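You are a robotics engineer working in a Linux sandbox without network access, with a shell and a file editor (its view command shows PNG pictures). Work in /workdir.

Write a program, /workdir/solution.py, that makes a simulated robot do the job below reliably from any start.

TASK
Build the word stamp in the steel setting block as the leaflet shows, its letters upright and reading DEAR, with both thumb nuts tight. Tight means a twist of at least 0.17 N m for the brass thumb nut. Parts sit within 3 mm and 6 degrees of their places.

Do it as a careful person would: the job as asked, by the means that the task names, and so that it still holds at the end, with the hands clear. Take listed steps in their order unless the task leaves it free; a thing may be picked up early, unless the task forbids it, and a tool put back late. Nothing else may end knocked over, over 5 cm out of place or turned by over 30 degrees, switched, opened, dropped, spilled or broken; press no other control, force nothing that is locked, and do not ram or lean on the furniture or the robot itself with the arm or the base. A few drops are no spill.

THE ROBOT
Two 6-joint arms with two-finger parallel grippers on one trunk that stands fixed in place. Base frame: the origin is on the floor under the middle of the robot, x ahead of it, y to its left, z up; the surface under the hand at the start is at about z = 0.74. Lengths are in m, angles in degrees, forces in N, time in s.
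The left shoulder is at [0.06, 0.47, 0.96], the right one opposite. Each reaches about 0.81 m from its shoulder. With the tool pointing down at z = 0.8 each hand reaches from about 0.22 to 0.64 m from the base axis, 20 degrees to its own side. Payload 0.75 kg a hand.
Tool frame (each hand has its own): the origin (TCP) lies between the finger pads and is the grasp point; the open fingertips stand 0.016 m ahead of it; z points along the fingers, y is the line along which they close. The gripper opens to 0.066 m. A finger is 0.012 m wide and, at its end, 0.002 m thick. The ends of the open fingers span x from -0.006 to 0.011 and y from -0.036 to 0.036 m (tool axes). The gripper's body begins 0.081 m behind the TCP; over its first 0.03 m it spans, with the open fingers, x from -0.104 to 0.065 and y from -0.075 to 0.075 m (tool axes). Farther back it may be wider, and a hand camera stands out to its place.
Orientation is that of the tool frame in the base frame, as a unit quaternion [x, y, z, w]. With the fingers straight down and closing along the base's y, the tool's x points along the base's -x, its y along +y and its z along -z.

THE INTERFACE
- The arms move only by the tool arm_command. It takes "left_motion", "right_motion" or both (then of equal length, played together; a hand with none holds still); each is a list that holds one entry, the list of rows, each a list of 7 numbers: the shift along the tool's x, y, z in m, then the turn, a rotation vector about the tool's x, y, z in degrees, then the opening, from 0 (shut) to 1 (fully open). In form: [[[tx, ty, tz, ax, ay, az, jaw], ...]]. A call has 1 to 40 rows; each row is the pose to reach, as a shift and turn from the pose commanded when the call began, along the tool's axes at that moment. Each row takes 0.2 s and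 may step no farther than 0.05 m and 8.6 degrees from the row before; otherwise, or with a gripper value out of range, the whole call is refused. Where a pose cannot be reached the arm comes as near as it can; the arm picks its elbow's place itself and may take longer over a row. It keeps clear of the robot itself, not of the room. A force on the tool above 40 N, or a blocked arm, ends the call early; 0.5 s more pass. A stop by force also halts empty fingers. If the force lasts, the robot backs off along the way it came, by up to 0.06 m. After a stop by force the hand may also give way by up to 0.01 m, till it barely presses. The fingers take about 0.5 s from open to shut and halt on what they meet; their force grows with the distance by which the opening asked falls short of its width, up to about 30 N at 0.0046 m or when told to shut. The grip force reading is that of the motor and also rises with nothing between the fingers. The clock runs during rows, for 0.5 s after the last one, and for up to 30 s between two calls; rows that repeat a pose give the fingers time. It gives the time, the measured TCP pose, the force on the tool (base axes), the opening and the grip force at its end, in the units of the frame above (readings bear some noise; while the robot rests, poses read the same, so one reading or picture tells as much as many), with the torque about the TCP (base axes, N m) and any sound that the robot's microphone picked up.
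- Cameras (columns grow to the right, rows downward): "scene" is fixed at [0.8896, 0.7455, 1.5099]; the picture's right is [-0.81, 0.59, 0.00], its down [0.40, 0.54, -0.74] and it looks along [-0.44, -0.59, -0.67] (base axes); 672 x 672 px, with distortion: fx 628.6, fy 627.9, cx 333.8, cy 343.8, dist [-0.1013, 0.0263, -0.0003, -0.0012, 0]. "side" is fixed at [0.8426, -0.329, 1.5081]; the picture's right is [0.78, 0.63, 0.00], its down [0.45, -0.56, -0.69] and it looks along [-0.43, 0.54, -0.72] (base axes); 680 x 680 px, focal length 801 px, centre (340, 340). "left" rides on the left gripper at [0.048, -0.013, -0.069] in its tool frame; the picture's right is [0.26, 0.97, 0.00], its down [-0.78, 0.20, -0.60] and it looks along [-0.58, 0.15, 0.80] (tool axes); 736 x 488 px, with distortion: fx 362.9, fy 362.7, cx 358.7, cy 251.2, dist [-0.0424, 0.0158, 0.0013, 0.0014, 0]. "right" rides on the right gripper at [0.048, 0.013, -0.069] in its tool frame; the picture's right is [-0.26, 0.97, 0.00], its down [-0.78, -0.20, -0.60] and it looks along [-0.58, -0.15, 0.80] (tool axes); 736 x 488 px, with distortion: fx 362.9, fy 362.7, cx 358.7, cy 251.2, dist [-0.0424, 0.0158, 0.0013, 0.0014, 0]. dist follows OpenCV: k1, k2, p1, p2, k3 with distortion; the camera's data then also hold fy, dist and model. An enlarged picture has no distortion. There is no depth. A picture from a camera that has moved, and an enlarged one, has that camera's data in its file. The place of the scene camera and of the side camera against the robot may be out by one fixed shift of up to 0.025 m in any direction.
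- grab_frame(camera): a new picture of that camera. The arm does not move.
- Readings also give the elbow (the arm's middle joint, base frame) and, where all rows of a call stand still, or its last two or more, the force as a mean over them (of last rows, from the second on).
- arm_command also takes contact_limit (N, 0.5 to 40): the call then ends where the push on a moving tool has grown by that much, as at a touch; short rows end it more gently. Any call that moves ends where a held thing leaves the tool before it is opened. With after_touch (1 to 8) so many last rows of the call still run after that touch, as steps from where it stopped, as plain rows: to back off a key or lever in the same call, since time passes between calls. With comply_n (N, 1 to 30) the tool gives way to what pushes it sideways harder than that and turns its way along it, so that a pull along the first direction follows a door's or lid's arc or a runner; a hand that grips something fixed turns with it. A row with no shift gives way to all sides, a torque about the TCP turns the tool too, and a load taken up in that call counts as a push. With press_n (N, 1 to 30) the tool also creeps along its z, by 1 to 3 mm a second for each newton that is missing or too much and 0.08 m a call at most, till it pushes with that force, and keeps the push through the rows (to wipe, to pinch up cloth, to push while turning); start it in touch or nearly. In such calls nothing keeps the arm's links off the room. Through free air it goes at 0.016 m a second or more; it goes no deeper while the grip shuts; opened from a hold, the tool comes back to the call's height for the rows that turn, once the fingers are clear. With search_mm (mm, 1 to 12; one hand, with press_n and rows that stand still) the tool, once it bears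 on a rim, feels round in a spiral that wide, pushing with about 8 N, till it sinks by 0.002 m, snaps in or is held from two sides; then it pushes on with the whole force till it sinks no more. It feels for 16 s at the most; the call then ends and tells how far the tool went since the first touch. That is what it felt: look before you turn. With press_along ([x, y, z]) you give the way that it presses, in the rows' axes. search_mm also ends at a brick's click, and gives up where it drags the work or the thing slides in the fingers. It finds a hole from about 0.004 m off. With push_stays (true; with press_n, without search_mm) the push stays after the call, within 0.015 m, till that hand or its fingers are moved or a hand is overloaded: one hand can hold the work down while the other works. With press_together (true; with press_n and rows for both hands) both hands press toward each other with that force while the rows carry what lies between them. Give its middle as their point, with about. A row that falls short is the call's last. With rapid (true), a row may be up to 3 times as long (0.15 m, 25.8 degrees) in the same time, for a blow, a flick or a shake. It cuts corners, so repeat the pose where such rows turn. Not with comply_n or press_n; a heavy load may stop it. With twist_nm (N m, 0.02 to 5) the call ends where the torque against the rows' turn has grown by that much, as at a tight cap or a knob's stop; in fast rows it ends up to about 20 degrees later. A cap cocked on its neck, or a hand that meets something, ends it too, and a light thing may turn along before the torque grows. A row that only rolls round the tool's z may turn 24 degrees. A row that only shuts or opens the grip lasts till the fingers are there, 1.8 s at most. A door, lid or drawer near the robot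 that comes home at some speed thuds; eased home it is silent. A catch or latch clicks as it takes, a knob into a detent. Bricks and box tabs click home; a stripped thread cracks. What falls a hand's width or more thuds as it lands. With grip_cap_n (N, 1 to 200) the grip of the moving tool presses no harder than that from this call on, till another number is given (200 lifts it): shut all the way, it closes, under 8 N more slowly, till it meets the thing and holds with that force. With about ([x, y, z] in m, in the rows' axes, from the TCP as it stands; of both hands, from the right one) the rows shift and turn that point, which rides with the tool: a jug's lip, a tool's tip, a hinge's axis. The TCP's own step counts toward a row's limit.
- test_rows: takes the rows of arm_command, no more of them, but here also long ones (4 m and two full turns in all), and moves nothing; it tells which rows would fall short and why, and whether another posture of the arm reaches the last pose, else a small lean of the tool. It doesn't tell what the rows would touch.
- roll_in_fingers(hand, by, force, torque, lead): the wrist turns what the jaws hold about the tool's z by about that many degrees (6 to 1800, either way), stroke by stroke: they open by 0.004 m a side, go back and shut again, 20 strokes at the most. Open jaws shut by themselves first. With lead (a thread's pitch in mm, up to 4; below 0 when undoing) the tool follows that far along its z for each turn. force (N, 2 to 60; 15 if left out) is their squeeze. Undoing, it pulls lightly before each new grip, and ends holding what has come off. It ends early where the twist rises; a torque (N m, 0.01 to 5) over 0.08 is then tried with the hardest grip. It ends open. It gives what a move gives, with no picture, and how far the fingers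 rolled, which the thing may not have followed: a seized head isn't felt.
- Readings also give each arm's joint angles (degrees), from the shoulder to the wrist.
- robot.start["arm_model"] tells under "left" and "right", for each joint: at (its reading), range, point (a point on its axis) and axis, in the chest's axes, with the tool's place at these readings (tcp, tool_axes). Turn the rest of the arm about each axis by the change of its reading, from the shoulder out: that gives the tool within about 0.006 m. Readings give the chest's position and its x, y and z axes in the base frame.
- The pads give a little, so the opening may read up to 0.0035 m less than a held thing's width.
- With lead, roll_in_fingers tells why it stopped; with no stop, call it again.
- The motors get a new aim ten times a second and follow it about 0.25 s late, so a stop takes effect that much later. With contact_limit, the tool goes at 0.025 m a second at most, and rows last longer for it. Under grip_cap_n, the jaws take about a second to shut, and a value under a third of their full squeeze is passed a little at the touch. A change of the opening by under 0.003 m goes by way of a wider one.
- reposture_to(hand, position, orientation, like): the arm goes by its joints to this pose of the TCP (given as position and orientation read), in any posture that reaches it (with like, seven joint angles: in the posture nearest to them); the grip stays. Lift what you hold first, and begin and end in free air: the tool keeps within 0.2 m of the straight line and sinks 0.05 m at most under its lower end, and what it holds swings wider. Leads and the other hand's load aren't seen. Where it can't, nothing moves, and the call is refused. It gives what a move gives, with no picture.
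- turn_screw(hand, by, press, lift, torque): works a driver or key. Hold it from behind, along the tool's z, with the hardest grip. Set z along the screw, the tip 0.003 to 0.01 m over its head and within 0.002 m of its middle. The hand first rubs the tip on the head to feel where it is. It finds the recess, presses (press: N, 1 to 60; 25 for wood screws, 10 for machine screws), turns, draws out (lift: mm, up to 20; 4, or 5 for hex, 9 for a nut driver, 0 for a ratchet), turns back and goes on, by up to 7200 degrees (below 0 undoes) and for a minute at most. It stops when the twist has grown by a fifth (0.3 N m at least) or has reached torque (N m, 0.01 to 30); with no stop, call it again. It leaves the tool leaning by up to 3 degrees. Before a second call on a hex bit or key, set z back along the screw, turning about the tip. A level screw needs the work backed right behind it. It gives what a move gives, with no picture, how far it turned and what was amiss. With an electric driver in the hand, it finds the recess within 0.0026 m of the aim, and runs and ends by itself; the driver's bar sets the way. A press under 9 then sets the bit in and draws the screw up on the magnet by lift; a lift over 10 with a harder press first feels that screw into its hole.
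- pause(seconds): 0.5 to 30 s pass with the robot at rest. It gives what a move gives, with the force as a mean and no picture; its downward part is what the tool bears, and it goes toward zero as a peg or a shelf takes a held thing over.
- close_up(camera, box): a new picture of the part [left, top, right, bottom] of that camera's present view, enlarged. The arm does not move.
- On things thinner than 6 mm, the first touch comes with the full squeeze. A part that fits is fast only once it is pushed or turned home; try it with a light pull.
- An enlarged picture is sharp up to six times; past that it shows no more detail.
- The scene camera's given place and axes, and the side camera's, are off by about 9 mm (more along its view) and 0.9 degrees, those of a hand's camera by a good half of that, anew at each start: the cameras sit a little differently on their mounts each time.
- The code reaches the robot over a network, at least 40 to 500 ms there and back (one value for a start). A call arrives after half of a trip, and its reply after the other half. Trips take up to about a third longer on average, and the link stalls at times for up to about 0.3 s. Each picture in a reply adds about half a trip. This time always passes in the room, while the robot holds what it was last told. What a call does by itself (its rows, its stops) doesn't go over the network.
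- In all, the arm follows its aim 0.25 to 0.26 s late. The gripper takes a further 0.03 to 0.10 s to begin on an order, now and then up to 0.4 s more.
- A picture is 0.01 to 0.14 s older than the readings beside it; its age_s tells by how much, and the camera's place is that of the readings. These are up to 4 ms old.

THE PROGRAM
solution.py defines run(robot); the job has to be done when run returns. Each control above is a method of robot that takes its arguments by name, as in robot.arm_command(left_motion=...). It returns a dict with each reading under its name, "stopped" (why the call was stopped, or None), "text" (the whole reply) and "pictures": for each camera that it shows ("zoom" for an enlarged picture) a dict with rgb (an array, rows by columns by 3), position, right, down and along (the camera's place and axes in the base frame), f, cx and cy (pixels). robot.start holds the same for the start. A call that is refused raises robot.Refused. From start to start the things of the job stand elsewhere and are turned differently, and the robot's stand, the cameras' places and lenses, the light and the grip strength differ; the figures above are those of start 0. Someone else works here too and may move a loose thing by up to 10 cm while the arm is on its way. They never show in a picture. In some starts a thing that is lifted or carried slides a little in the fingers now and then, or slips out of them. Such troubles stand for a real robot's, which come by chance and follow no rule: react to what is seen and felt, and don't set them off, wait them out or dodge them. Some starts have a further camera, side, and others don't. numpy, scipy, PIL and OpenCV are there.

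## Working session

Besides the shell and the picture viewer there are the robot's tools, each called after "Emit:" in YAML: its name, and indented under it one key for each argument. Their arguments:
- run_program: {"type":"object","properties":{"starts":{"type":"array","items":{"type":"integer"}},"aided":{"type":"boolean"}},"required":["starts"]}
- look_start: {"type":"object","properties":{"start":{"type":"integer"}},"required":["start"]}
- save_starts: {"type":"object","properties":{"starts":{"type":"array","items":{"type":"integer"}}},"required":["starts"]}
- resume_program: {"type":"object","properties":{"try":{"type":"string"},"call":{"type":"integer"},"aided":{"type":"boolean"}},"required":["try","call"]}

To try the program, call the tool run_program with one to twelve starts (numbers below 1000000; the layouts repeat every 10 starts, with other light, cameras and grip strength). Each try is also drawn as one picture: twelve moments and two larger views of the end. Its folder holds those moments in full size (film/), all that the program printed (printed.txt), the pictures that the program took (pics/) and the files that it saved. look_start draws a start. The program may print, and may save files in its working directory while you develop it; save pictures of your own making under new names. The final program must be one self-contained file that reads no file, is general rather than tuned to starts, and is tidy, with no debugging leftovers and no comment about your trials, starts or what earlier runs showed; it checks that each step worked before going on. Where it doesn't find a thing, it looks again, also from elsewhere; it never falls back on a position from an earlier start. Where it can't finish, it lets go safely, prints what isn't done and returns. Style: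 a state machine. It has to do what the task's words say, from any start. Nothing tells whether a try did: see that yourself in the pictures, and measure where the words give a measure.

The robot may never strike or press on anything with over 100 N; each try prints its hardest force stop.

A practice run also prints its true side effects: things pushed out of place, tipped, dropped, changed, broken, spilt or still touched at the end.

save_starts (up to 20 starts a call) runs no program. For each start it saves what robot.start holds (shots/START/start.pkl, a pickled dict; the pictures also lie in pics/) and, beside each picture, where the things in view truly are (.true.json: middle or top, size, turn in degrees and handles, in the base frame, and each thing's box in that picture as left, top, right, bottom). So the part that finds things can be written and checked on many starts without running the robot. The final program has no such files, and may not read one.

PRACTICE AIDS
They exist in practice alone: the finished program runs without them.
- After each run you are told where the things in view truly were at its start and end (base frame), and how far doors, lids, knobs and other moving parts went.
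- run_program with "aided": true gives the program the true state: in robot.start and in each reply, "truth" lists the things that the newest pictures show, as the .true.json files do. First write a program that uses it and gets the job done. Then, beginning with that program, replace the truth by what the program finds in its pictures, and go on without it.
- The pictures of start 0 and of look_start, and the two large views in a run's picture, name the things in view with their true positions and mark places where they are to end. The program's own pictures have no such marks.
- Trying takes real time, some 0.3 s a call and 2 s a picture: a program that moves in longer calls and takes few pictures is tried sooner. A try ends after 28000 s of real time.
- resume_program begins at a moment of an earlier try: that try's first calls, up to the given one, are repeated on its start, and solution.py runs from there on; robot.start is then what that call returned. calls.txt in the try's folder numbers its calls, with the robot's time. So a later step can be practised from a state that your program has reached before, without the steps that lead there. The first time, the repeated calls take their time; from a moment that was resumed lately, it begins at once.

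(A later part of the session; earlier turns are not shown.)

```bash
cd /workdir; cat src/a_geom.py src/b_vision.py src/c_kin.py
```

```text
import copy
import enum
import itertools

import cv2
import numpy as np
from scipy.spatial import ConvexHull
from scipy.spatial.transform import Rotation

MM = 1e-3
UP = np.array([0.0, 0.0, 1.0])


# ---------------------------------------------------------------- geometry

def pose(rot=None, at=(0, 0, 0)):
    out = np.eye(4)
    if rot is not None:
        out[:3, :3] = rot
    out[:3, 3] = at
    return out


def shift(x=0.0, y=0.0, z=0.0):
    return pose(None, (x, y, z))


def rotation(vector):
    return cv2.Rodrigues(np.asarray(vector, float))[0]


def rotvec(rot):
    return Rotation.from_matrix(rot[:3, :3]).as_rotvec()


def turn(axis, degrees):
    return pose(rotation(np.eye(3)['xyz'.index(axis)] * np.radians(degrees)))


def inv(t):
    return pose(t[:3, :3].T, -t[:3, :3].T @ t[:3, 3])


def apply(t, points):
    return np.asarray(points, float) @ t[:3, :3].T + t[:3, 3]


def unit(v):
    v = np.asarray(v, float)
    return v / np.maximum(np.linalg.norm(v, axis=-1, keepdims=True), 1e-12)


def wrap(degrees, period=360.0):
    return (degrees + period / 2) % period - period / 2


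def yaw_of(t):
    return np.degrees(np.arctan2(t[1, 0] - t[0, 1], t[0, 0] + t[1, 1]))


def angle_between(a, b):
    return np.degrees(np.arccos(np.clip(unit(a) @ unit(b), -1, 1)))


def step_of(t):
    """A pose as six numbers: shift and rotation vector."""
    return np.r_[t[:3, 3], rotvec(t)]


def pose_of(step):
    return pose(rotation(step[3:]), step[:3])


def adjoint(t):
    """Carries a small shift and turn from the frame t into the frame that t is given in."""
    rot = t[:3, :3]
    return np.block([[rot, np.cross(t[:3, 3], rot.T).T], [np.zeros((3, 3)), rot]])


def spread(mm, degrees):
    """The covariance of a pose from its standard errors along and about the three axes."""
    return np.diag(np.r_[np.ones(3) * mm * MM, np.ones(3) * np.radians(degrees)] ** 2)


class Solid:
    """A convex body."""

    BEVELS = unit([d for d in itertools.product((-2, -1, 0, 1, 2), repeat=3) if 2 in np.abs(d)])

    def __init__(self, points):
        self.points = np.asarray(points, float)
        self.low, self.high = self.points.min(axis=0), self.points.max(axis=0)
        self.planes = np.unique(np.round(ConvexHull(self.points).equations, 6), axis=0)
        self.fence = np.vstack([self.planes, np.c_[self.BEVELS, -(self.points @ self.BEVELS.T).max(axis=0)]])

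    def distance(self, points):
        return (points @ self.fence[:, :3].T + self.fence[:, 3]).max(axis=-1)

    def skin(self, spacing):
        """Points all over the surface."""
        points = []
        for a, b, c in self.points[ConvexHull(self.points).simplices]:
            n = int(np.linalg.norm([b - a, c - b, a - c], axis=1).max() / spacing) + 1
            points += [a + ((b - a) * i + (c - a) * j) / n for i in range(n + 1) for j in range(n + 1 - i)]
        points = np.array(points)
        return np.vstack([self.points, points[np.unique(np.round(points / spacing), axis=0, return_index=True)[1]]])

    def hides(self, eye, points, margin):
        """Which of the points lie behind the body, grown by margin, as seen from eye."""
        at_eye = self.planes[:, :3] @ eye + self.planes[:, 3] - margin
        rate = self.planes[:, :3] @ (points - eye).T + 1e-12
        cross = -at_eye[:, None] / rate
        return np.where(rate < 0, cross, 0).max(axis=0) < np.where(rate > 0, np.minimum(cross, 1), 1).min(axis=0)


def hull(points):
    return Solid(np.array(points, float) * MM)


def box(x0, x1, y0, y1, z0, z1):
    return hull(list(itertools.product((x0, x1), (y0, y1), (z0, z1))))


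def drum(x, *rings):
    """An upright round body at x through rings (z, radius)."""
    around = np.linspace(0, 2 * np.pi, 12, endpoint=False)
    return hull([(x + r * np.cos(a), r * np.sin(a), z) for z, r in rings for a in around])


def outline(corners, z):
    """The closed chain of edges through corners (x, y) at height z."""
    points = [(x, y, z) for x, y in corners]
    return [(points[i - 1], points[i]) for i in range(len(points))]


def rectangle(length, width, z, x=0.0):
    return outline([(x + i * length / 2, j * width / 2) for i, j in ((-1, -1), (1, -1), (1, 1), (-1, 1))], z)


def uprights(length, width, z0, z1):
    return [((i * length / 2, j * width / 2, z0), (i * length / 2, j * width / 2, z1))
            for i in (-1, 1) for j in (-1, 1)]


class Shape:
    """What a camera can see of a part, given in mm, with the origin in the middle of its foot.

    lines: straight edges; rings: level circles (x, z, radius); rods: upright round bodies whose
    flanks show (x, radius, z0, z1); balls: (z, radius); solids: convex bodies that hide edges.
    """

    def __init__(self, lines=(), rings=(), rods=(), balls=(), solids=()):
        self.lines = np.array(lines, float).reshape(-1, 2, 3) * MM
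        self.rings, self.rods, self.balls = (np.array(v, float) * MM for v in (rings, rods, balls))
        self.solids = list(solids)

    def pieces(self, eye, length):
        """The edges as seen from eye, cut into pieces of about this length: middles and half spans."""
        lines = list(self.lines)
        for x, radius, z0, z1 in self.rods:
            toward = eye[:2] - (x, 0)
            opening = np.arccos(min(1.0, radius / max(np.linalg.norm(toward), 1e-9)))
            for a in np.arctan2(toward[1], toward[0]) + np.array([opening, -opening]):
                lines.append(np.array([(x + radius * np.cos(a), radius * np.sin(a), z) for z in (z0, z1)]))
        circles = [(np.array([x, 0, z]), radius, np.eye(3)[0], np.eye(3)[1]) for x, z, radius in self.rings]
        for z, radius in self.balls:
            toward = eye - (0, 0, z)
            sine = radius / np.linalg.norm(toward)
            across = unit(np.cross(toward, (0.3, 0.9, 0.1)))
            circles.append(((0, 0, z) + toward * sine ** 2, radius * np.sqrt(1 - sine ** 2),
                            across, np.cross(unit(toward), across)))
        middles, spans = [], []
        for a, b in lines:
            count = max(1, int(round(np.linalg.norm(b - a) / length)))
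            middles.append(a + (b - a) * ((np.arange(count) + 0.5) / count)[:, None])
            spans.append(np.tile((b - a) / count * 0.36, (count, 1)))
        for centre, radius, e1, e2 in circles:
            count = max(10, int(round(2 * np.pi * radius / length)))
            a = np.linspace(0, 2 * np.pi, count, endpoint=False)[:, None]
            middles.append(centre + radius * (np.cos(a) * e1 + np.sin(a) * e2))
            spans.append(radius * min(0.12, 2.2 / count) * (np.cos(a) * e2 - np.sin(a) * e1))
        return np.vstack(middles), np.vstack(spans)


class Toppled:
    """A shape turned about x so that its top falls toward y, with its point at height middle (mm) over the origin."""

    def __init__(self, shape, angle, middle, height):
        self.shape, self.lie = shape, shift(z=height * MM) @ turn('x', -angle) @ shift(z=-middle * MM)
        self.solids = [Solid(apply(self.lie, solid.points)) for solid in shape.solids]

    def pieces(self, eye, length):
        middles, spans = self.shape.pieces(apply(inv(self.lie), eye), length)
        return apply(self.lie, middles), spans @ self.lie[:3, :3].T


# ---------------------------------------------------------------- pictures and edge fitting

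class Picture:
    """One picture with its lens. Points are given in the camera's own frame."""

    def __init__(self, data):
        self.rgb = np.asarray(data['rgb'], np.float32)
        self.height, self.width = self.rgb.shape[:2]
        self.f = np.array([data['f'], data.get('fy', data['f'])], float)
        self.centre = np.array([data['cx'], data['cy']], float) - 0.5
        self.dist = np.array(data.get('dist', np.zeros(5)), float)
        axes = np.array([data['right'], data['down'], data['along']], float).T
        self.given = pose(Rotation.from_matrix(axes).as_matrix(), data['position'])
        self.smooth = cv2.GaussianBlur(self.rgb, (0, 0), 0.6)

    def pixels(self, points):
        depth = np.maximum(points[..., 2], 1e-4)
        x, y = points[..., 0] / depth, points[..., 1] / depth
        k1, k2, p1, p2, k3 = self.dist.tolist()
        r2 = np.minimum(x * x + y * y, 2.5)
        gain = 1 + r2 * (k1 + r2 * (k2 + r2 * k3))
        u = x * gain + 2 * p1 * x * y + p2 * (r2 + 2 * x * x)
        v = y * gain + 2 * p2 * x * y + p1 * (r2 + 2 * y * y)
        return np.stack([u, v], axis=-1) * self.f + self.centre

    def rays(self, pixels):
        lens = np.array([[self.f[0], 0, self.centre[0]], [0, self.f[1], self.centre[1]], [0, 0, 1]])
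        flat = cv2.undistortPoints(np.asarray(pixels, float).reshape(-1, 1, 2), lens, self.dist)[:, 0]
        return np.c_[flat, np.ones(len(flat))]

    def inside(self, pixels, margin=3):
        u, v = pixels[..., 0], pixels[..., 1]
        return (u > margin) & (u < self.width - 1 - margin) & (v > margin) & (v < self.height - 1 - margin)

    def sample(self, pixels, image=None):
        grid = np.asarray(pixels, np.float32)
        flat = grid.reshape(grid.shape[0], -1, 2)
        image = self.smooth if image is None else image
        out = cv2.remap(image, flat, None, cv2.INTER_LINEAR, borderMode=cv2.BORDER_REPLICATE)
        return out.reshape(grid.shape[:-1] + image.shape[2:])


def directions(image, blur):
    """For each pixel the direction of its edge as a doubled angle, of length 1 on a clear edge."""
    soft = cv2.GaussianBlur(image, (0, 0), max(0.6, blur / 2))
    add = np.ones((1, 3))
    gain = (max(1.0, blur / 1.5) / 4 / (25 + 0.12 * cv2.transform(soft, add))) ** 2
    gx, gy = cv2.Sobel(soft, -1, 1, 0), cv2.Sobel(soft, -1, 0, 1)
    xx, yy, xy = (cv2.transform(a * b, add) * gain for a, b in ((gx, gx), (gy, gy), (gx, gy)))
    total = xx + yy + 0.04
    return cv2.GaussianBlur(cv2.merge([(xx - yy) / total, 2 * xy / total]), (0, 0), blur)


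def doubled(along):
    """The doubled angle of the normal to edges that run along these directions."""
    t = unit(along)
    return np.c_[t[:, 1] ** 2 - t[:, 0] ** 2, -2 * t[:, 0] * t[:, 1]]


def unhidden(points, bodies):
    """Which points (camera frame) are behind none of bodies: (solids, pose in the camera, margin)."""
    seen = points[:, 2] > 0.01
    for solids, place, margin in bodies:
        back = inv(place)
        local = apply(back, points)
        for solid in solids:
            seen &= ~solid.hides(back[:3, 3], local, margin)
    return seen


class Edges:
    """The visible edge pieces of a shape at a guessed pose, and the steps in the picture near each."""

    def __init__(self, picture, shape, place, others, reach, piece_px=11):
        self.picture = picture
        eye = inv(place)[:3, 3]
        length = np.clip(piece_px * np.linalg.norm(eye - (0, 0, 0.015)) / picture.f[0], 1.5 * MM, 8 * MM)
        middles, spans = shape.pieces(eye, length)
        facing = unhidden(apply(place, middles), [(shape.solids, place, -0.3 * MM)])
        self.possible = facing.sum()
        ends = [apply(place, middles + k * spans) for k in (-1, 1)]
        first, last = picture.pixels(ends[0]), picture.pixels(ends[1])
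        keep = picture.inside(first) & picture.inside(last) & (np.linalg.norm(last - first, axis=1) > 1.5)
        keep &= facing & unhidden(ends[0], others) & unhidden(ends[1], others)
        self.points = middles[keep]
        self.count, self.extent = len(self.points), len(self.points) * length
        if not self.count:
            return
        self.origin = picture.pixels(apply(place, self.points))
        self.half = half = (last - first)[keep] / 2
        self.normal = unit(half[:, ::-1] * (1, -1))
        self.offsets = np.arange(-reach, reach + 0.25, 0.5)
        wide = np.arange(-reach - 1, reach + 1.25, 0.5)
        grid = (self.origin[:, None, None] + wide[None, :, None, None] * self.normal[:, None, None]
                + np.linspace(-1, 1, 7)[None, None, :, None] * half[:, None, None])
        profile = picture.sample(grid).mean(axis=2)
        step = np.linalg.norm(profile[:, 4:] - profile[:, :-4], axis=2)
        self.step = step / (25 + 0.35 * (profile[:, 4:] + profile[:, :-4]).mean(axis=2) / 2)
        middle, before, after = self.step[:, 1:-1], self.step[:, :-2], self.step[:, 2:]
        peak = (middle > before) & (middle >= after) & (middle > 0.08)
        self.strength = np.where(peak, middle / (middle + 0.35), 0)
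        bend = np.minimum(before - 2 * middle + after, -1e-6)
        self.peaks = self.offsets[1:-1] + 0.5 * np.clip(0.5 * (before - after) / bend, -1, 1)

    def moved(self, points):
        """How far along their normals the pieces lie from where they were sought (camera frame)."""
        return ((self.picture.pixels(points) - self.origin) * self.normal).sum(axis=-1)

    def rates(self, place):
        """Pixels along the normals for each of the six small moves of the shape in its own frame."""
        now = self.moved(apply(place, self.points))
        return np.stack([(self.moved(apply(place @ pose_of(d), self.points)) - now) / 1e-5
                         for d in np.eye(6) * 1e-5], axis=1), now

    def match(self, now, sigma):
        """For each piece the way to the likeliest step in the picture, and its weight."""
        gap = self.peaks - now[:, None]
        score = self.strength / (1 + (gap / sigma) ** 2) ** 2
        best = score.argmax(axis=1)
        rows = np.arange(self.count)
        return gap[rows, best], score[rows, best]


def hunt(picture, shape, place, cov, others):
    """The pose near place whose edges lie best on the picture's, from a cloud of tries that shrinks."""
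    edges = Edges(picture, shape, place, others, 2, piece_px=9)
    if edges.count < 8:
        return place
    pick = np.linspace(0, edges.count - 1, min(edges.count, 140)).astype(int)
    points, normals, origin = edges.points[pick], doubled(edges.half[pick]), edges.origin[pick]
    root = np.linalg.cholesky(cov)
    levers = np.array([((d[:3] + np.cross(d[3:], points)) @ place[:3, :3].T).ravel() for d in np.eye(6)])

    def project(tries):
        moved = (tries @ root.T @ levers).reshape(len(tries), -1, 3) + apply(place, points)
        return picture.pixels(moved.astype(np.float32))

    random = np.random.default_rng(0)
    tries = np.vstack([np.zeros(6), random.standard_normal((3000, 6)) * 1.3])
    scatter = np.sqrt(((project(tries[:100]) - origin) ** 2).sum(axis=2).mean())
    width = 1.3
    while scatter > 2.5:
        field = directions(picture.rgb, min(max(1.0, scatter / 6), 6.0))
        pixels = project(tries)
        found = picture.sample(pixels, field) * picture.inside(pixels)[..., None]
        score = found.reshape(len(tries), -1) @ normals.ravel() / len(points)
        best = tries[np.argsort(0.002 * (tries ** 2).sum(axis=1) - score)[:30]]
        scatter, width = scatter / 2.2, width / 2.2
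        tries = np.vstack([best, np.repeat(best, 50, axis=0) + random.standard_normal((1500, 6)) * width])
    return place @ pose_of(root @ tries[0])


class Sight:
    """The pose of a shape in a picture, fitted to its edges from start under a prior (place, cov).

    extent is the length of its visible edges and score the share of them that were found; weakest is that share
    among the edges along it or among those across it, whichever is less. The picture alone asks for the move d
    from self.place that makes d'.info.d / 2 - pull.d smallest.
    """

    def __init__(self, picture, shape, place, cov, start, others):
        self.place, self.score, self.weakest = start, 0.0, 0.0
        firmness = np.linalg.inv(cov)
        for reach, sigma in ((9, 3.5), (6, 2.0), (4, 1.0), (3, 0.8)):
            edges = Edges(picture, shape, self.place, others, reach)
            if edges.count < 8:
                return
            rates, now = edges.rates(self.place)
            off, move = step_of(inv(place) @ self.place), np.zeros(6)
            for _ in range(5):
                gap, weight = edges.match(now + rates @ move, sigma)
                self.info = rates.T @ (rates * weight[:, None]) * 3
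                ask = rates.T @ (weight * gap) * 3 - firmness @ (off + move)
                move += np.linalg.solve(self.info + firmness, ask)
            self.place = self.place @ pose_of(move)
        self.pull = firmness @ (off + move)
        found, across = (np.abs(gap) < 1.2) & (weight > 0.1), unit(rates[:, :2]) ** 2
        self.score, self.extent = found.mean(), edges.extent
        self.weakest = ((found @ across + 3 * self.score) / (across.sum(axis=0) + 3)).min()


def level_grid(picture, table, xs, ys, level):
    """A grid at this level over the plane table: its points (camera frame), their pixels and which of them show."""
    grid = apply(table, np.dstack([*np.meshgrid(xs, ys), np.full((len(ys), len(xs)), level)]))
    pixels = picture.pixels(grid)
    return grid, pixels, picture.inside(pixels) & (grid[..., 2] > 0.4 * np.linalg.norm(grid, axis=2))


def peaks(response, least, apart):
    """The rows and columns of the peaks over least, the highest first and so many cells apart."""
    while response.max() > least:
        row, column = np.unravel_index(response.argmax(), response.shape)
        yield row, column
        cv2.circle(response, (int(column), int(row)), int(apart), 0, -1)


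def scan_edges(picture, look, table, bounds, others, keep):
    """Likely poses (camera frame) of a part that stands on the plane table, within bounds of it.

    The picture is laid flat at the height of the part's face, and the face's edges are tried there.
    """
    grain = look.grain * MM
    middles, spans = look.shape.pieces(UP, grain)
    flat = (np.abs(middles[:, 2] - look.face * MM) < 1.5 * MM) & (spans[:, 2] == 0)
    middles, spans = middles[flat, :2] / grain, spans[flat, :2]
    half = int(np.linalg.norm(middles, axis=1).max()) + 2
    xs, ys = (np.arange(low - half * grain, high + half * grain, grain) for low, high in bounds)
    grid, pixels, seen = level_grid(picture, table, xs, ys, look.face * MM)
    sparse = grid[::4, ::4]
    free = unhidden(sparse.reshape(-1, 3), others).reshape(sparse.shape[:2]).astype(np.uint8)
    seen &= cv2.resize(cv2.erode(free, None), None, fx=4, fy=4)[:len(ys), :len(xs)] > 0
    if not seen.any():
        return []
    rows, columns = np.nonzero(seen)
    top, left = max(rows.min() - 2 * half, 0), max(columns.min() - 2 * half, 0)
    crop = np.s_[top:rows.max() + 2 * half + 1, left:columns.max() + 2 * half + 1]
    shrink = grain * picture.f[0] / np.median(np.linalg.norm(grid[seen], axis=1))
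    source = cv2.GaussianBlur(picture.rgb, (0, 0), max(0.3, 0.4 * shrink))
    field = directions(picture.sample(pixels[crop], source), 0.8) * seen[crop][..., None]
    best = best_yaw = None
    for yaw in look.yaws:
        rot = turn('z', yaw)[:2, :2]
        cells = np.rint(middles @ rot.T).astype(int) + half
        stencil = np.zeros((2 * half + 1, 2 * half + 1, 2), np.float32)
        np.add.at(stencil, (cells[:, 1], cells[:, 0]), doubled(spans @ rot.T))
        response = cv2.matchTemplate(field, stencil, cv2.TM_CCORR) / len(cells)
        if best is None:
            best, best_yaw = response, np.zeros(response.shape)
        best_yaw[response > best] = yaw
        best = np.maximum(best, response)
    return [table @ shift(xs[left + column + half], ys[top + row + half]) @ turn('z', best_yaw[row, column])
            for row, column in itertools.islice(peaks(best, look.faintest, look.apart / grain), keep)]


def scan_colours(picture, look, table, bounds, others, keep):
    """Likely poses of a toppled part, which has no level face: all its turns, at patches of its colour and size."""
    cell, middle = 2 * MM, look.spots.mean(axis=0)
    xs, ys = (np.arange(low - look.size / 2, high + look.size / 2, cell) for low, high in bounds)
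    grid, pixels, seen = level_grid(picture, table, xs, ys, middle[2])
    seen &= look.hue(picture.sample(pixels))
    seen[seen] = unhidden(grid[seen], others)
    narrow, wide = (cv2.GaussianBlur(np.float32(seen), (0, 0), share * look.size / cell) for share in (0.2, 0.6))
    return [table @ shift(xs[column], ys[row]) @ turn('z', yaw) @ shift(*-middle[:2])
            for row, column in itertools.islice(peaks(narrow - wide, look.faintest, look.size / cell), 2 * keep)
            for yaw in look.yaws]


# ---------------------------------------------------------------- kinematics

SIDES = {'left': 1, 'right': -1}
UPPER_ARM, FOREARM, HAND = (0.05967, 0.3), 0.3, 0.1997
STRETCH = np.hypot(*UPPER_ARM) + FOREARM
LIMITS = np.array([(-175, 175), (-104, 70), (2, 178), (-175, 175), (-105, 126), (-175, 175)], float)


def shoulder_of(sign):
    return np.array([0.06, 0.47 * sign, 0.96])


def links(sign, q):
    """The frames of shoulder, elbow, wrist and tool at joint angles q."""
    shoulder = pose(None, shoulder_of(sign)) @ turn('z', -sign * q[0]) @ turn('y', q[1])
    elbow = shoulder @ shift(UPPER_ARM[0], 0, UPPER_ARM[1]) @ turn('y', q[2] - 90)
    wrist = elbow @ shift(FOREARM) @ turn('x', -sign * q[3]) @ turn('y', q[4])
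    return shoulder, elbow, wrist, wrist @ shift(HAND) @ turn('x', -sign * q[5]) @ turn('y', 90)


def tool_at(sign, q):
    return links(sign, q)[3]


def joints_for(sign, tool):
    """The joint angles for a tool pose with the elbow up; a wrist out of reach is drawn in."""
    to_wrist = tool[:3, 3] - HAND * tool[:3, 2] - shoulder_of(sign)
    upper, bend = np.hypot(*UPPER_ARM), np.arctan2(*UPPER_ARM)
    far = min(np.linalg.norm(to_wrist), STRETCH)
    at_shoulder = np.arccos(np.clip((upper ** 2 + far ** 2 - FOREARM ** 2) / (2 * upper * far), -1, 1))
    at_elbow = np.arccos(np.clip((far ** 2 - upper ** 2 - FOREARM ** 2) / (2 * upper * FOREARM), -1, 1))
    q = np.degrees([-sign * np.arctan2(to_wrist[1], to_wrist[0]),
                    np.arctan2(np.hypot(*to_wrist[:2]), to_wrist[2]) - at_shoulder - bend, at_elbow + bend])
    m = inv(turn('z', -sign * q[0]) @ turn('y', q[1] + q[2] - 90)) @ tool @ turn('y', -90)
    return np.r_[q, np.degrees([-sign * np.arctan2(m[1, 0], -m[2, 0]), np.arccos(np.clip(m[0, 0], -1, 1)),
                                -sign * np.arctan2(m[0, 1], m[0, 2])])]


def jacobian(sign, q):
    """The tool's shift (m) and turn (rad), in base axes, for one radian of each joint."""
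    shoulder, elbow, wrist, tool = links(sign, q)
    axes = np.array([-sign * UP, shoulder[:3, 1], elbow[:3, 1],
                     -sign * elbow[:3, 0], wrist[:3, 1], -sign * wrist[:3, 0]])
    points = np.array([f[:3, 3] for f in (shoulder, shoulder, elbow, elbow, wrist, wrist)])
    return np.vstack([np.cross(axes, tool[:3, 3] - points).T, axes.T])


def hanging(at, yaw):
    """The tool pointing down at this place; at yaw 0 its camera looks along the base's x."""
    return pose(None, at) @ turn('z', yaw) @ turn('y', 180)
```

```bash
cd /workdir; cat src/d_parts.py src/e_belief.py
```

```text
# ---------------------------------------------------------------- the parts (mm)

WORD = 'DEAR'
PITCH, STUD_X = 21.5, 54.0
POCKET_FLOOR, FRAME_TOP, STUD_TIP = 10.0, 13.9, 50.0
LETTER_NECK, LETTER_TOP, PLATE_TOP, NUT_TOP = 17.0, 31.0, 9.7, 14.0
LETTER_SEAT = FRAME_TOP - LETTER_NECK
PLATE_SEAT = LETTER_SEAT + LETTER_TOP
NUT_SEAT = PLATE_SEAT + PLATE_TOP
NUT_WIDTH, THREAD_PITCH, THREAD_LENGTH = 25.0, 1.0, 6.0
FINGERTIP = 16.0
LEANS = (0, -10, 10, -20, 20, -30, 30, -40, 40)
FOOT_BAR = [(-6.7, -10.1), (6.7, -10.1), (6.7, -8.55), (-6.7, -8.55)]
GLYPHS = {
    'D': [[(-5.3, 7.8), (-5.3, -5.2), (0.8, -5.2), (2.6, -4.8), (4.2, -3.9), (5.9, -1.7), (6.4, 0.6), (6.2, 3.4),
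           (5.0, 5.7), (3.8, 6.8), (1.9, 7.5), (-0.6, 7.8)],
          [(-2.6, 5.8), (-0.1, 5.8), (2.3, 5.0), (3.4, 3.7), (3.8, 1.3), (3.4, -1.0), (1.5, -2.9), (-0.7, -3.2),
           (-2.6, -3.2)]],
    'E': [[(-4.9, 7.8), (-4.9, -5.2), (5.9, -5.2), (5.9, -3.2), (-2.2, -3.2), (-2.2, 0.4), (4.9, 0.4), (4.9, 2.4),
           (-2.2, 2.4), (-2.2, 5.8), (5.5, 5.8), (5.5, 7.8)]],
    'A': [[(-1.5, 7.7), (-6.3, -5.3), (-3.6, -5.3), (-2.4, -2.0), (2.6, -2.0), (3.8, -5.3), (6.5, -5.3), (1.7, 7.7)],
          [(0.1, 5.7), (2.0, 0.0), (-1.8, 0.0)]],
    'R': [[(-5.7, 7.7), (-5.7, -5.3), (-3.0, -5.3), (-3.0, -0.4), (0.3, -0.4), (3.4, -5.3), (6.3, -5.3), (2.9, 0.1),
           (4.9, 1.3), (5.7, 2.7), (5.7, 4.6), (5.0, 6.2), (4.0, 7.0), (2.0, 7.7)],
          [(-3.0, 5.6), (1.9, 5.5), (2.9, 4.5), (2.9, 2.9), (1.7, 1.8), (-3.0, 1.8)]],
}


class Look:
    """How to find one sort of part in one posture, and what room it takes.

    face: the height of its top face; spots: points on the part, by default on that face; paint(colours, which):
    whether the colours at those spots that show suit it; period: the turn after which it looks the same;
    grain (mm) and yaw_step: how finely to scan; faintest: the least answer of a scan that is followed up;
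    hue(colours): which colours may be its own, for a part that is sought by them; shiny: whether glare may whiten it.
    """

    def __init__(self, shape, face, spots, paint, period, grain, yaw_step, faintest, hue=None, shiny=False):
        self.yaws, self.surest, self.apart = np.arange(0, period, yaw_step), 0.5, 0.012
        self.shape, self.face, self.paint, self.hue, self.shiny = shape, face, paint, hue, shiny
        self.spots = np.array([(*spot, face)[:3] for spot in spots]) * MM
        self.period, self.grain, self.yaw_step, self.faintest = period, grain, yaw_step, faintest
        self.scan = scan_colours if hue else scan_edges
        self.corners = np.vstack([solid.points for solid in shape.solids])
        self.size = np.ptp(self.corners[:, :2], axis=0).max()
        self.bulk, self.berth = shape.solids, 0.0


def grey(colours, _):
    return np.median(np.ptp(colours, axis=1) / (colours.max(axis=1) + 25)) < 0.3


def reddish(colours):
    r, g, b = np.moveaxis(colours, -1, 0) + 5
    return (r > 1.3 * g) & (g - b < 0.15 * (r - b))


def red(colours, _):
    return reddish(colours).mean() > 0.6


def yellowish(colours):
    r, g, b = np.moveaxis(colours, -1, 0) + 5
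    return (g - b > 0.55 * (r - b)) & (g < 1.12 * r) & (b < 0.92 * g)


def brass(colours, _):
    _, g, b = colours.T + 5
    inked = np.mean(g < 0.6 * np.percentile(g, 75)) > 0.1 and np.median(b / g) > 0.7
    return not inked and yellowish(colours).mean() > 0.6


def wall(axis, length, top, bevel, *faces):
    """A wall along axis between two faces (place, inward), whose inward faces are bevelled at the top."""
    section = [(at - inward * back, z) for at, inward in faces for back, z in ((0, 0), (0, top - 1.3), (bevel, top))]
    return hull([(end, across, z) if axis == 'x' else (across, end, z)
                 for across, z in section for end in (-length / 2, length / 2)])


def block_look():
    lines = (rectangle(160, 62, 16) + rectangle(160, 62, 2.7) + uprights(160, 62, 2.7, 16) + rectangle(133.8, 41.4, 16)
             + rectangle(130.8, 38.8, POCKET_FLOOR) + rectangle(86, 22.8, POCKET_FLOOR))
    solids = [box(-80, 80, -31, 31, 0, POCKET_FLOOR)]
    for end in (-1, 1):
        solids += [wall('x', 160, 16, 1.3, (31 * end, 0), (19.4 * end, -end)),
                   wall('y', 62, 16, 1.5, (80 * end, 0), (65.4 * end, -end))]
    spots = itertools.product(range(-70, 71, 14), (-26, 26))
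    return Look(Shape(lines, solids=solids), 16, spots, grey, 180, 2.5, 3, 0.13)


def frame_look():
    lines = rectangle(130, 38, FRAME_TOP) + rectangle(130, 38, 0) + uprights(130, 38, 0, FRAME_TOP)
    for slot in range(4):
        lines += rectangle(16.9, 18.7, FRAME_TOP - 1.3, (slot - 1.5) * PITCH)
    studs = (-STUD_X, STUD_X)
    solids = [wall('y', 38, FRAME_TOP, 0.9, (x - 2.3, -1), (x + 2.3, 1)) for x in (-PITCH, 0, PITCH)]
    for end in (-1, 1):
        solids += [wall('x', 130, FRAME_TOP, 0.9, (19 * end, 0), (9.35 * end, -end)),
                   wall('y', 38, FRAME_TOP, 0.9, (65 * end, 0), (40.7 * end, -end)),
                   drum(STUD_X * end, (0, 3), (45, 3), (STUD_TIP, 1.2))]
    shape = Shape(lines, rods=[(x, 3, 16, 44) for x in studs], solids=solids)
    return Look(shape, FRAME_TOP, itertools.product(range(-60, 61, 12), (-15, 15)), grey, 180, 2.0, 3, 0.13)


def letter_look(letter):
    lines = (rectangle(19.6, 24, LETTER_TOP) + rectangle(20, 24, LETTER_NECK) + uprights(20, 24, LETTER_NECK, 30)
             + rectangle(16, 17.8, 2.3) + uprights(16, 17.8, 2.3, LETTER_NECK))
    strokes = GLYPHS[letter] + [FOOT_BAR]
    for stroke in strokes:
        lines += outline(stroke, LETTER_TOP)
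    spots = list(itertools.product(np.arange(-8, 8.1, 1), np.arange(-10.3, 10, 1)))
    inked = np.array([sum(cv2.pointPolygonTest(np.float32(s), p, False) > 0 for s in strokes) % 2 for p in spots])

    def printed(colours, which):
        light = colours.mean(axis=1)
        return light.std() > 8 and inked[which].std() > 0 and np.corrcoef(light, inked[which])[0, 1] < -0.72

    solids = [box(-10, 10, -12, 12, LETTER_NECK, LETTER_TOP), box(-8, 8, -8.9, 8.9, 0, LETTER_NECK)]
    return Look(Shape(lines, solids=solids), LETTER_TOP, spots, printed, 360, 1.0, 12, 0.15)


def handle_look():
    lines = rectangle(130, 28, PLATE_TOP) + rectangle(130, 28, 0) + uprights(130, 28, 0, PLATE_TOP)
    knob = drum(0, *[(43.8 + 13.2 * np.sin(a), 13.2 * np.cos(a)) for a in np.radians([-70, -35, 0, 35, 70])])
    shape = Shape(lines, rings=[(x, PLATE_TOP, 3.3) for x in (-STUD_X, STUD_X)], balls=[(43.8, 13.2)],
                  solids=[box(-65, 65, -14, 14, 0, PLATE_TOP), drum(0, (0, 10), (35, 8)), knob])
    return Look(shape, PLATE_TOP, itertools.product(range(-60, 61, 12), (-10, 10)), red, 180, 2.0, 3, 0.13)


def toppled_handle_look(upright):
    spots = [(x, -23.6, 28) for x in range(-60, 61, 12)] + [(x, y, 24) for x in (-5, 0, 5) for y in (10, 18)]
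    return Look(Toppled(upright.shape, 91.3, 28.5, 13.5), 28, spots, red, 360, 8, 20, 0.04, reddish)


def nut_look():
    shape = Shape(rings=[(0, NUT_TOP, 11.95), (0, NUT_TOP, 3.35), (0, 4, 12.4)], rods=[(0, 12.5, 5, 13)],
                  solids=[drum(0, (4, 12.3), (NUT_TOP, 12.0))])
    spots = [(r * np.cos(a), r * np.sin(a)) for r in (6, 9.5) for a in np.radians(np.arange(0, 360, 30))]
    return Look(shape, NUT_TOP, spots, brass, 1, 1.0, 1, 0.2, shiny=True)


def toppled_nut_looks():
    """The nut on its rim and upside down, where the boss under its wheel shows."""
    shape = Shape(rings=[(0, NUT_TOP - 0.3, 12.3), (0, NUT_TOP, 3.35), (0, 4.3, 12.3), (0, 0, 5.9), (0, 0, 3.35)],
                  rods=[(0, 12.5, 5, 13), (0, 6, 0.5, 3.5)],
                  solids=[drum(0, (4, 12.5), (NUT_TOP, 12.5)), drum(0, (0, 6), (4, 6))])
    rim = [(12.5 * np.sin(a), y, 12.5 + 12.5 * np.cos(a)) for a in np.radians(range(-45, 46, 10)) for y in (-3, 0, 3)]
    spots = [(r * np.cos(a), r * np.sin(a), z) for r, z in ((5.9, 11.3), (7.2, 10), (10, 10))
             for a in np.radians(np.arange(0, 360, 30))]

    def bossed(colours, which):
        """Unless it is seen from right above, the boss shows a dark flank."""
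        flank, wheel = np.split(colours, [which[:12].sum()])
        return len(flank) > 2 and len(wheel) > 5 and brass(wheel, which) and (
            which[12:].all() or np.median(flank[:, 1]) < 0.85 * np.median(wheel[:, 1]))

    return (Look(Toppled(shape, 90, 9, 12.5), 25, rim, brass, 360, 2.5, 45, 0.15, yellowish),
            Look(Toppled(shape, 180, 9, 5), 10, spots, bossed, 1, 2.5, 1, 0.15, yellowish, shiny=True))


def leaflet_look():
    ends = (-200, 200)
    lines = rectangle(400, 194, 4) + [((x, -97, 4), (x, 54.6, 265)) for x in ends]
    board = hull([(x, y + back, z) for x in ends for y, z in ((-97, 4), (54.6, 265)) for back in (0, 2)])
    props = hull([(x, y, z) for x in (-135, 135) for y, z in ((-94, 4), (85, 4), (25, 205))])
    spots = itertools.product((-190, -175, -160, 160, 175, 190), range(-80, 90, 20))
    look = Look(Shape(lines, solids=[board, props, box(-200, 200, -97, 97, 0, 4)]), 4, spots, grey, 360, 4, 3, 0.05)
    look.yaws, look.surest, look.apart, look.berth = np.arange(-120, -59, 3), 0.75, 0.03, 4 * MM
    look.bulk = [hull([(x, y, z) for x in ends for y, z in ((-99, 0), (97, 0), (97, 4), (55, 266))])]
    return look


def fingers_shape(opening):
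    """The two fingers in the tool frame at this opening (m)."""
    lines, solids = [], []
    for sign in (-1, 1):
        def at(x, y, z):
            return x, sign * (opening / MM / 2 - 0.15 + y), z

        front, outer, back = at(9, 0, 16), at(9, 1.7, 16), at(-0.9, 0, 16)
        lines += [(front, outer), (front, back), (outer, at(17.5, 18.1, -24)), (back, at(-14.5, 3.7, -24))]
        waist = [at(x, y, -34) for x in (19.6, -18) for y in (4.6, 22.3)]
        root = [at(x, y, z) for x in (29, -27) for y in (6, 27) for z in (-47, -62)]
        solids += [hull([front, outer, back, at(-0.9, 1.7, 16)] + waist), hull(waist + root)]
    return Shape(lines, solids=solids)


class Hold:
    """A way to grip a part: the fingertips reach deep mm past the point at, with this turn and lean.

    That point lies aside mm along the tool's x, where the pads are. Only a final hold will do for
    putting the part into its seat. A part that is set down is let go in the pose tipped on its spot.
    """

    def __init__(self, at, deep, yaw, lean, width, cost=0.0, final=True, aside=1.2):
        self.tool = (shift(*np.multiply(at, MM)) @ turn('z', yaw) @ turn('y', 180 + lean)
                     @ shift(-aside * MM, 0, (deep - FINGERTIP) * MM))
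        self.width, self.cost, self.final, self.tipped = width * MM, cost, final, np.eye(4)


def righting_holds(look, at, deep, width, ways, spins=(0,)):
    """Holds across x that tip a toppled part till it settles into its next better posture.

    Each way is the lean to take it with, the angle to tip it by, and a cost.
    """
    holds = []
    for (lean, angle, cost), sign, spin in itertools.product(ways, (1, -1), spins):
        hold = Hold(at, deep, spin + 90 * sign, lean * sign, width, cost, final=False, aside=4.0)
        tipped = turn('x', angle) @ turn('z', -spin) @ shift(*np.multiply(at, -MM))
        hold.tipped = shift(z=-apply(tipped, look.corners)[:, 2].min()) @ tipped
        holds.append(hold)
    return holds


def fetching_holds(at, deep, width, yaws):
    """Holds that only bring a toppled part from where it can't be righted to where it can."""
    return [Hold(at, deep, yaw, lean, width, 10.0, final=False, aside=4.0) for yaw in yaws for lean in LEANS]


class Part:
    """A thing of the job.

    mouth: how far (mm) over its seat it first meets what it goes into; play: how loosely it sits there;
    toppled: its look and holds in the postures that it may fall into, the better ones first.
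    """

    def __init__(self, name, look, holds=(), mouth=0.0, play=None, toppled=()):
        self.name, self.mouth, self.play = name, mouth * MM, play
        self.postures = [(look, holds), *toppled]
        self.assume(0)

    def assume(self, posture):
        self.posture = posture
        self.look, self.holds = self.postures[posture]

    def __repr__(self):
        return self.name


def make_handle():
    look = handle_look()
    holds = [Hold((x, 0, 6), 3.5, yaw, lean, 28) for x, yaw in ((-18, 0), (18, 180)) for lean in LEANS]
    side, knob = toppled_handle_look(look), ((0, 15.3, 13.2), 5.5, 26.4)
    ways = [(lean, angle, (90 - angle) / 8) for lean in (10, 20, 30, 40) for angle in (70, 80, 88)]
    on_side = righting_holds(side, *knob, ways) + fetching_holds(*knob, (90, 270))
    for x in (-26, 26):
        on_side += fetching_holds((x, -23.6, 20), 8.0, PLATE_TOP, (0, 180))
    return Part('handle', look, holds, STUD_TIP - PLATE_SEAT, spread((0.2, 0.2, 0.15), (0.15, 0.1, 0.2)),
                [(side, on_side)])


def make_nuts():
    look, (rim, inverted), yaws = nut_look(), toppled_nut_looks(), range(0, 360, 30)
    # The first lean brings the wrist's middle over the stud, so that screwing moves the wrist's joints alone.
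    holds = [Hold((0, 0, 10), 5.3, yaw, lean, NUT_WIDTH, final=abs(lean) < 2, aside=4.0)
             for yaw in yaws for lean in (-1.07, -12, 12, -22, 22, -32, 32, -40, 40)]
    wheel = (0, 0, 12.5), 5.0, NUT_WIDTH
    ways = [(lean, angle, (65 - angle) / 25) for lean in (0, 10, 20, 30, 40) for angle in (40, 50, 65)]
    on_rim = (righting_holds(rim, *wheel, ways) + fetching_holds(*wheel, (90, 270))
              + fetching_holds((0, -2, 13), 5.0, NUT_TOP, (0, 180)))
    wheel = (0, 0, 7.5), 2.5, NUT_WIDTH
    ways = [(38, 80, 0.0), (42, 80, 0.0), (42, 86, 0.0)]
    upside_down = righting_holds(inverted, *wheel, ways, yaws) + fetching_holds(*wheel, yaws)
    return [Part(name + ' nut', look, holds, STUD_TIP - NUT_SEAT, spread((0.15, 0.15, 0.4), 0.5),
                 [(rim, on_rim), (inverted, upside_down)]) for name in ('first', 'second')]


def make_parts():
    """The block, the frame, the handle, the letters in their order, the two nuts and the leaflet."""
    frame = Part('frame', frame_look(),
                 [Hold((x, 0, 10), 2.5, yaw, lean, 38, abs(x) / 25)
                  for x in (0, -20, 20) for yaw in (0, 180) for lean in LEANS],
                 16 - POCKET_FLOOR, spread((0.25, 0.25, 0.1), (0.1, 0.05, 0.2)))
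    letter_holds = [Hold((0, 0, 24), 4.5, yaw, lean, 20 if yaw % 180 else 24, final=not yaw % 180, aside=3.2)
                    for yaw in (0, 90, 180, 270) for lean in LEANS + (-35, 35, -45, 45)]
    letters = [Part('letter ' + letter, letter_look(letter), letter_holds, FRAME_TOP - LETTER_SEAT,
                    spread((0.3, 0.3, 0.15), (0.5, 0.5, 1.5))) for letter in WORD]
    return [Part('setting block', block_look()), frame, make_handle(), *letters, *make_nuts(),
            Part('leaflet', leaflet_look())]


# ---------------------------------------------------------------- what is known

TABLE_Z = 0.74
TABLE = 'table'
JOINT_DOUBT = np.array([0.7, 0.6, 0.6, 3.0, 3.0, 4.5])
STAND_DOUBT = spread((5, 5, 3), (0.35, 0.35, 0))
MOUNT_DOUBT, WANDER = spread(5, 0.45), spread(0.5, 0.12)
ON_TABLE, PERCHED = spread((40, 40, 0.1), (0.1, 0.1, 20)), spread((40, 40, 6), (12, 12, 20))


class Belief:
    """A Kalman filter over the arms' stands and joint offsets, the hand cameras' mounts and the parts' poses.

    Each arm also has a small pose error, its wander, that fades as the arm moves on. A part rests on
    the table, on another part or in a hand (named by its side), and its pose is kept relative to that.
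    """

    def __init__(self, parts):
        keys = list(itertools.product(SIDES, ('stand', 'joints', 'mount', 'wander'))) + [TABLE] + list(parts)
        self.slot = {key: slice(6 * i, 6 * i + 6) for i, key in enumerate(keys)}
        self.x = np.zeros(6 * len(keys))
        self.cov = np.zeros((len(self.x), len(self.x)))
        self.support, self.base, self.joints = {}, {}, {}
        self.reset(TABLE, spread((0, 0, 2), 0))
        for side in SIDES:
            self.reset((side, 'stand'), STAND_DOUBT)
            self.reset((side, 'joints'), np.diag(np.radians(JOINT_DOUBT) ** 2))
            self.reset((side, 'wander'), WANDER)

    def copy(self):
        twin = copy.copy(self)
        for name in ('x', 'cov', 'support', 'base', 'joints'):
            setattr(twin, name, getattr(self, name).copy())
        return twin

    def reset(self, key, cov):
        slot = self.slot[key]
        self.x[slot] = self.cov[slot] = self.cov[:, slot] = 0
        self.cov[slot, slot] = cov

    def loosen(self, key, cov):
        self.cov[self.slot[key], self.slot[key]] += cov

    def seat(self, part, support, place, cov):
        """From now on the part rests on support, at place in its frame."""
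        self.support[part], self.base[part] = support, place
        self.reset(part, cov)

    def forget(self, part):
        self.support.pop(part, None)

    def knows(self, part):
        return part == TABLE or part in SIDES or (part in self.support and self.knows(self.support[part]))

    def stack(self, part):
        """The part and all that it rests on, from the table up."""
        return self.stack(self.support[part]) + [part] if part in self.support else []

    def nudge(self, part, place, cov):
        """The part has been moved to this pose in the base frame, give or take cov."""
        self.base[part] = inv(self.place(self.support[part])) @ place @ inv(pose_of(self.x[self.slot[part]]))
        self.loosen(part, cov)

    def arm_at(self, side, q):
        """Takes note of an arm's joint readings."""
        if side in self.joints:
            way = step_of(inv(tool_at(SIDES[side], self.joints[side])) @ tool_at(SIDES[side], q))
            kept = np.exp(-(np.linalg.norm(way[:3]) + 0.1 * np.linalg.norm(way[3:])) / 0.15)
            slot = self.slot[side, 'wander']
            self.x[slot] *= kept
            self.cov[slot] *= kept
            self.cov[:, slot] *= kept
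            self.cov[slot, slot] += WANDER * (1 - kept ** 2)
        self.joints[side] = q

    def stand(self, side):
        shoulder = shift(*shoulder_of(SIDES[side]))
        return shoulder @ pose_of(self.x[self.slot[side, 'stand']]) @ inv(shoulder)

    def tool(self, side, q):
        """Where the tool truly is at joint readings q."""
        tool = self.stand(side) @ tool_at(SIDES[side], q + np.degrees(self.x[self.slot[side, 'joints']]))
        wander = self.x[self.slot[side, 'wander']]
        return pose(rotation(wander[3:]) @ tool[:3, :3], tool[:3, 3] + wander[:3])

    def readings_for(self, side, tool):
        """The joint readings at which the tool truly has this pose."""
        wander = self.x[self.slot[side, 'wander']]
        plain = inv(self.stand(side)) @ pose(rotation(-wander[3:]) @ tool[:3, :3], tool[:3, 3] - wander[:3])
        return joints_for(SIDES[side], plain) - np.degrees(self.x[self.slot[side, 'joints']])

    def locate(self, key):
        """The pose in the base frame of a hand, a camera, the table or a part, and its rates by the state."""
        if key in SIDES:
            place = self.tool(key, self.joints[key])
            rates, carry = np.zeros((6, len(self.x))), adjoint(shift(*place[:3, 3]))
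            true_q = self.joints[key] + np.degrees(self.x[self.slot[key, 'joints']])
            rates[:, self.slot[key, 'stand']] = adjoint(shift(*shoulder_of(SIDES[key])))
            rates[:, self.slot[key, 'joints']] = carry @ jacobian(SIDES[key], true_q)
            rates[:, self.slot[key, 'wander']] = carry
            return place, rates
        if key == TABLE:
            under, rates = shift(z=TABLE_Z), np.zeros((6, len(self.x)))
        else:
            under, rates = self.locate(self.support[key])
            under = under @ self.base[key]
        step = self.x[self.slot[key]]
        rates[:, self.slot[key]] = adjoint(under @ shift(*step[:3]))
        return under @ pose_of(step), rates

    def place(self, key):
        return self.locate(key)[0]

    def between(self, a, b):
        """The pose of b in the frame of a, and the rates of its small moves in its own frame."""
        (first, first_rates), (second, second_rates) = self.locate(a), self.locate(b)
        return inv(first) @ second, adjoint(inv(second)) @ (second_rates - first_rates)

    def expect(self, a, b):
        place, rates = self.between(a, b)
        return place, rates @ self.cov @ rates.T

    def learn(self, camera, key, sight, size):
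        """Takes in a sight of a thing of this size; tells how surprising it was (chi squared)."""
        eye = inv(sight.place)[:3, 3]
        floor = spread(0.1, np.degrees(0.2 * MM / size))
        floor[:3, :3] += np.outer(eye, eye) * (0.12 * MM / size) ** 2
        soften = np.linalg.inv(np.eye(6) + sight.info @ floor)
        info, pull = soften @ sight.info, soften @ sight.pull
        prior = self.x.copy()
        for _ in range(4):
            place, rates = self.between(camera, key)
            off = step_of(inv(sight.place) @ place) + rates @ (prior - self.x)
            cov = rates @ self.cov @ rates.T
            share = np.linalg.inv(np.eye(6) + info @ cov)
            ask = share @ (pull - info @ off)
            self.x = prior + self.cov @ rates.T @ ask
        gain = self.cov @ rates.T
        self.cov = self.cov - gain @ share @ info @ gain.T
        self.cov = (self.cov + self.cov.T) / 2
        return ask @ (cov + np.linalg.inv(info + np.eye(6))) @ ask
```

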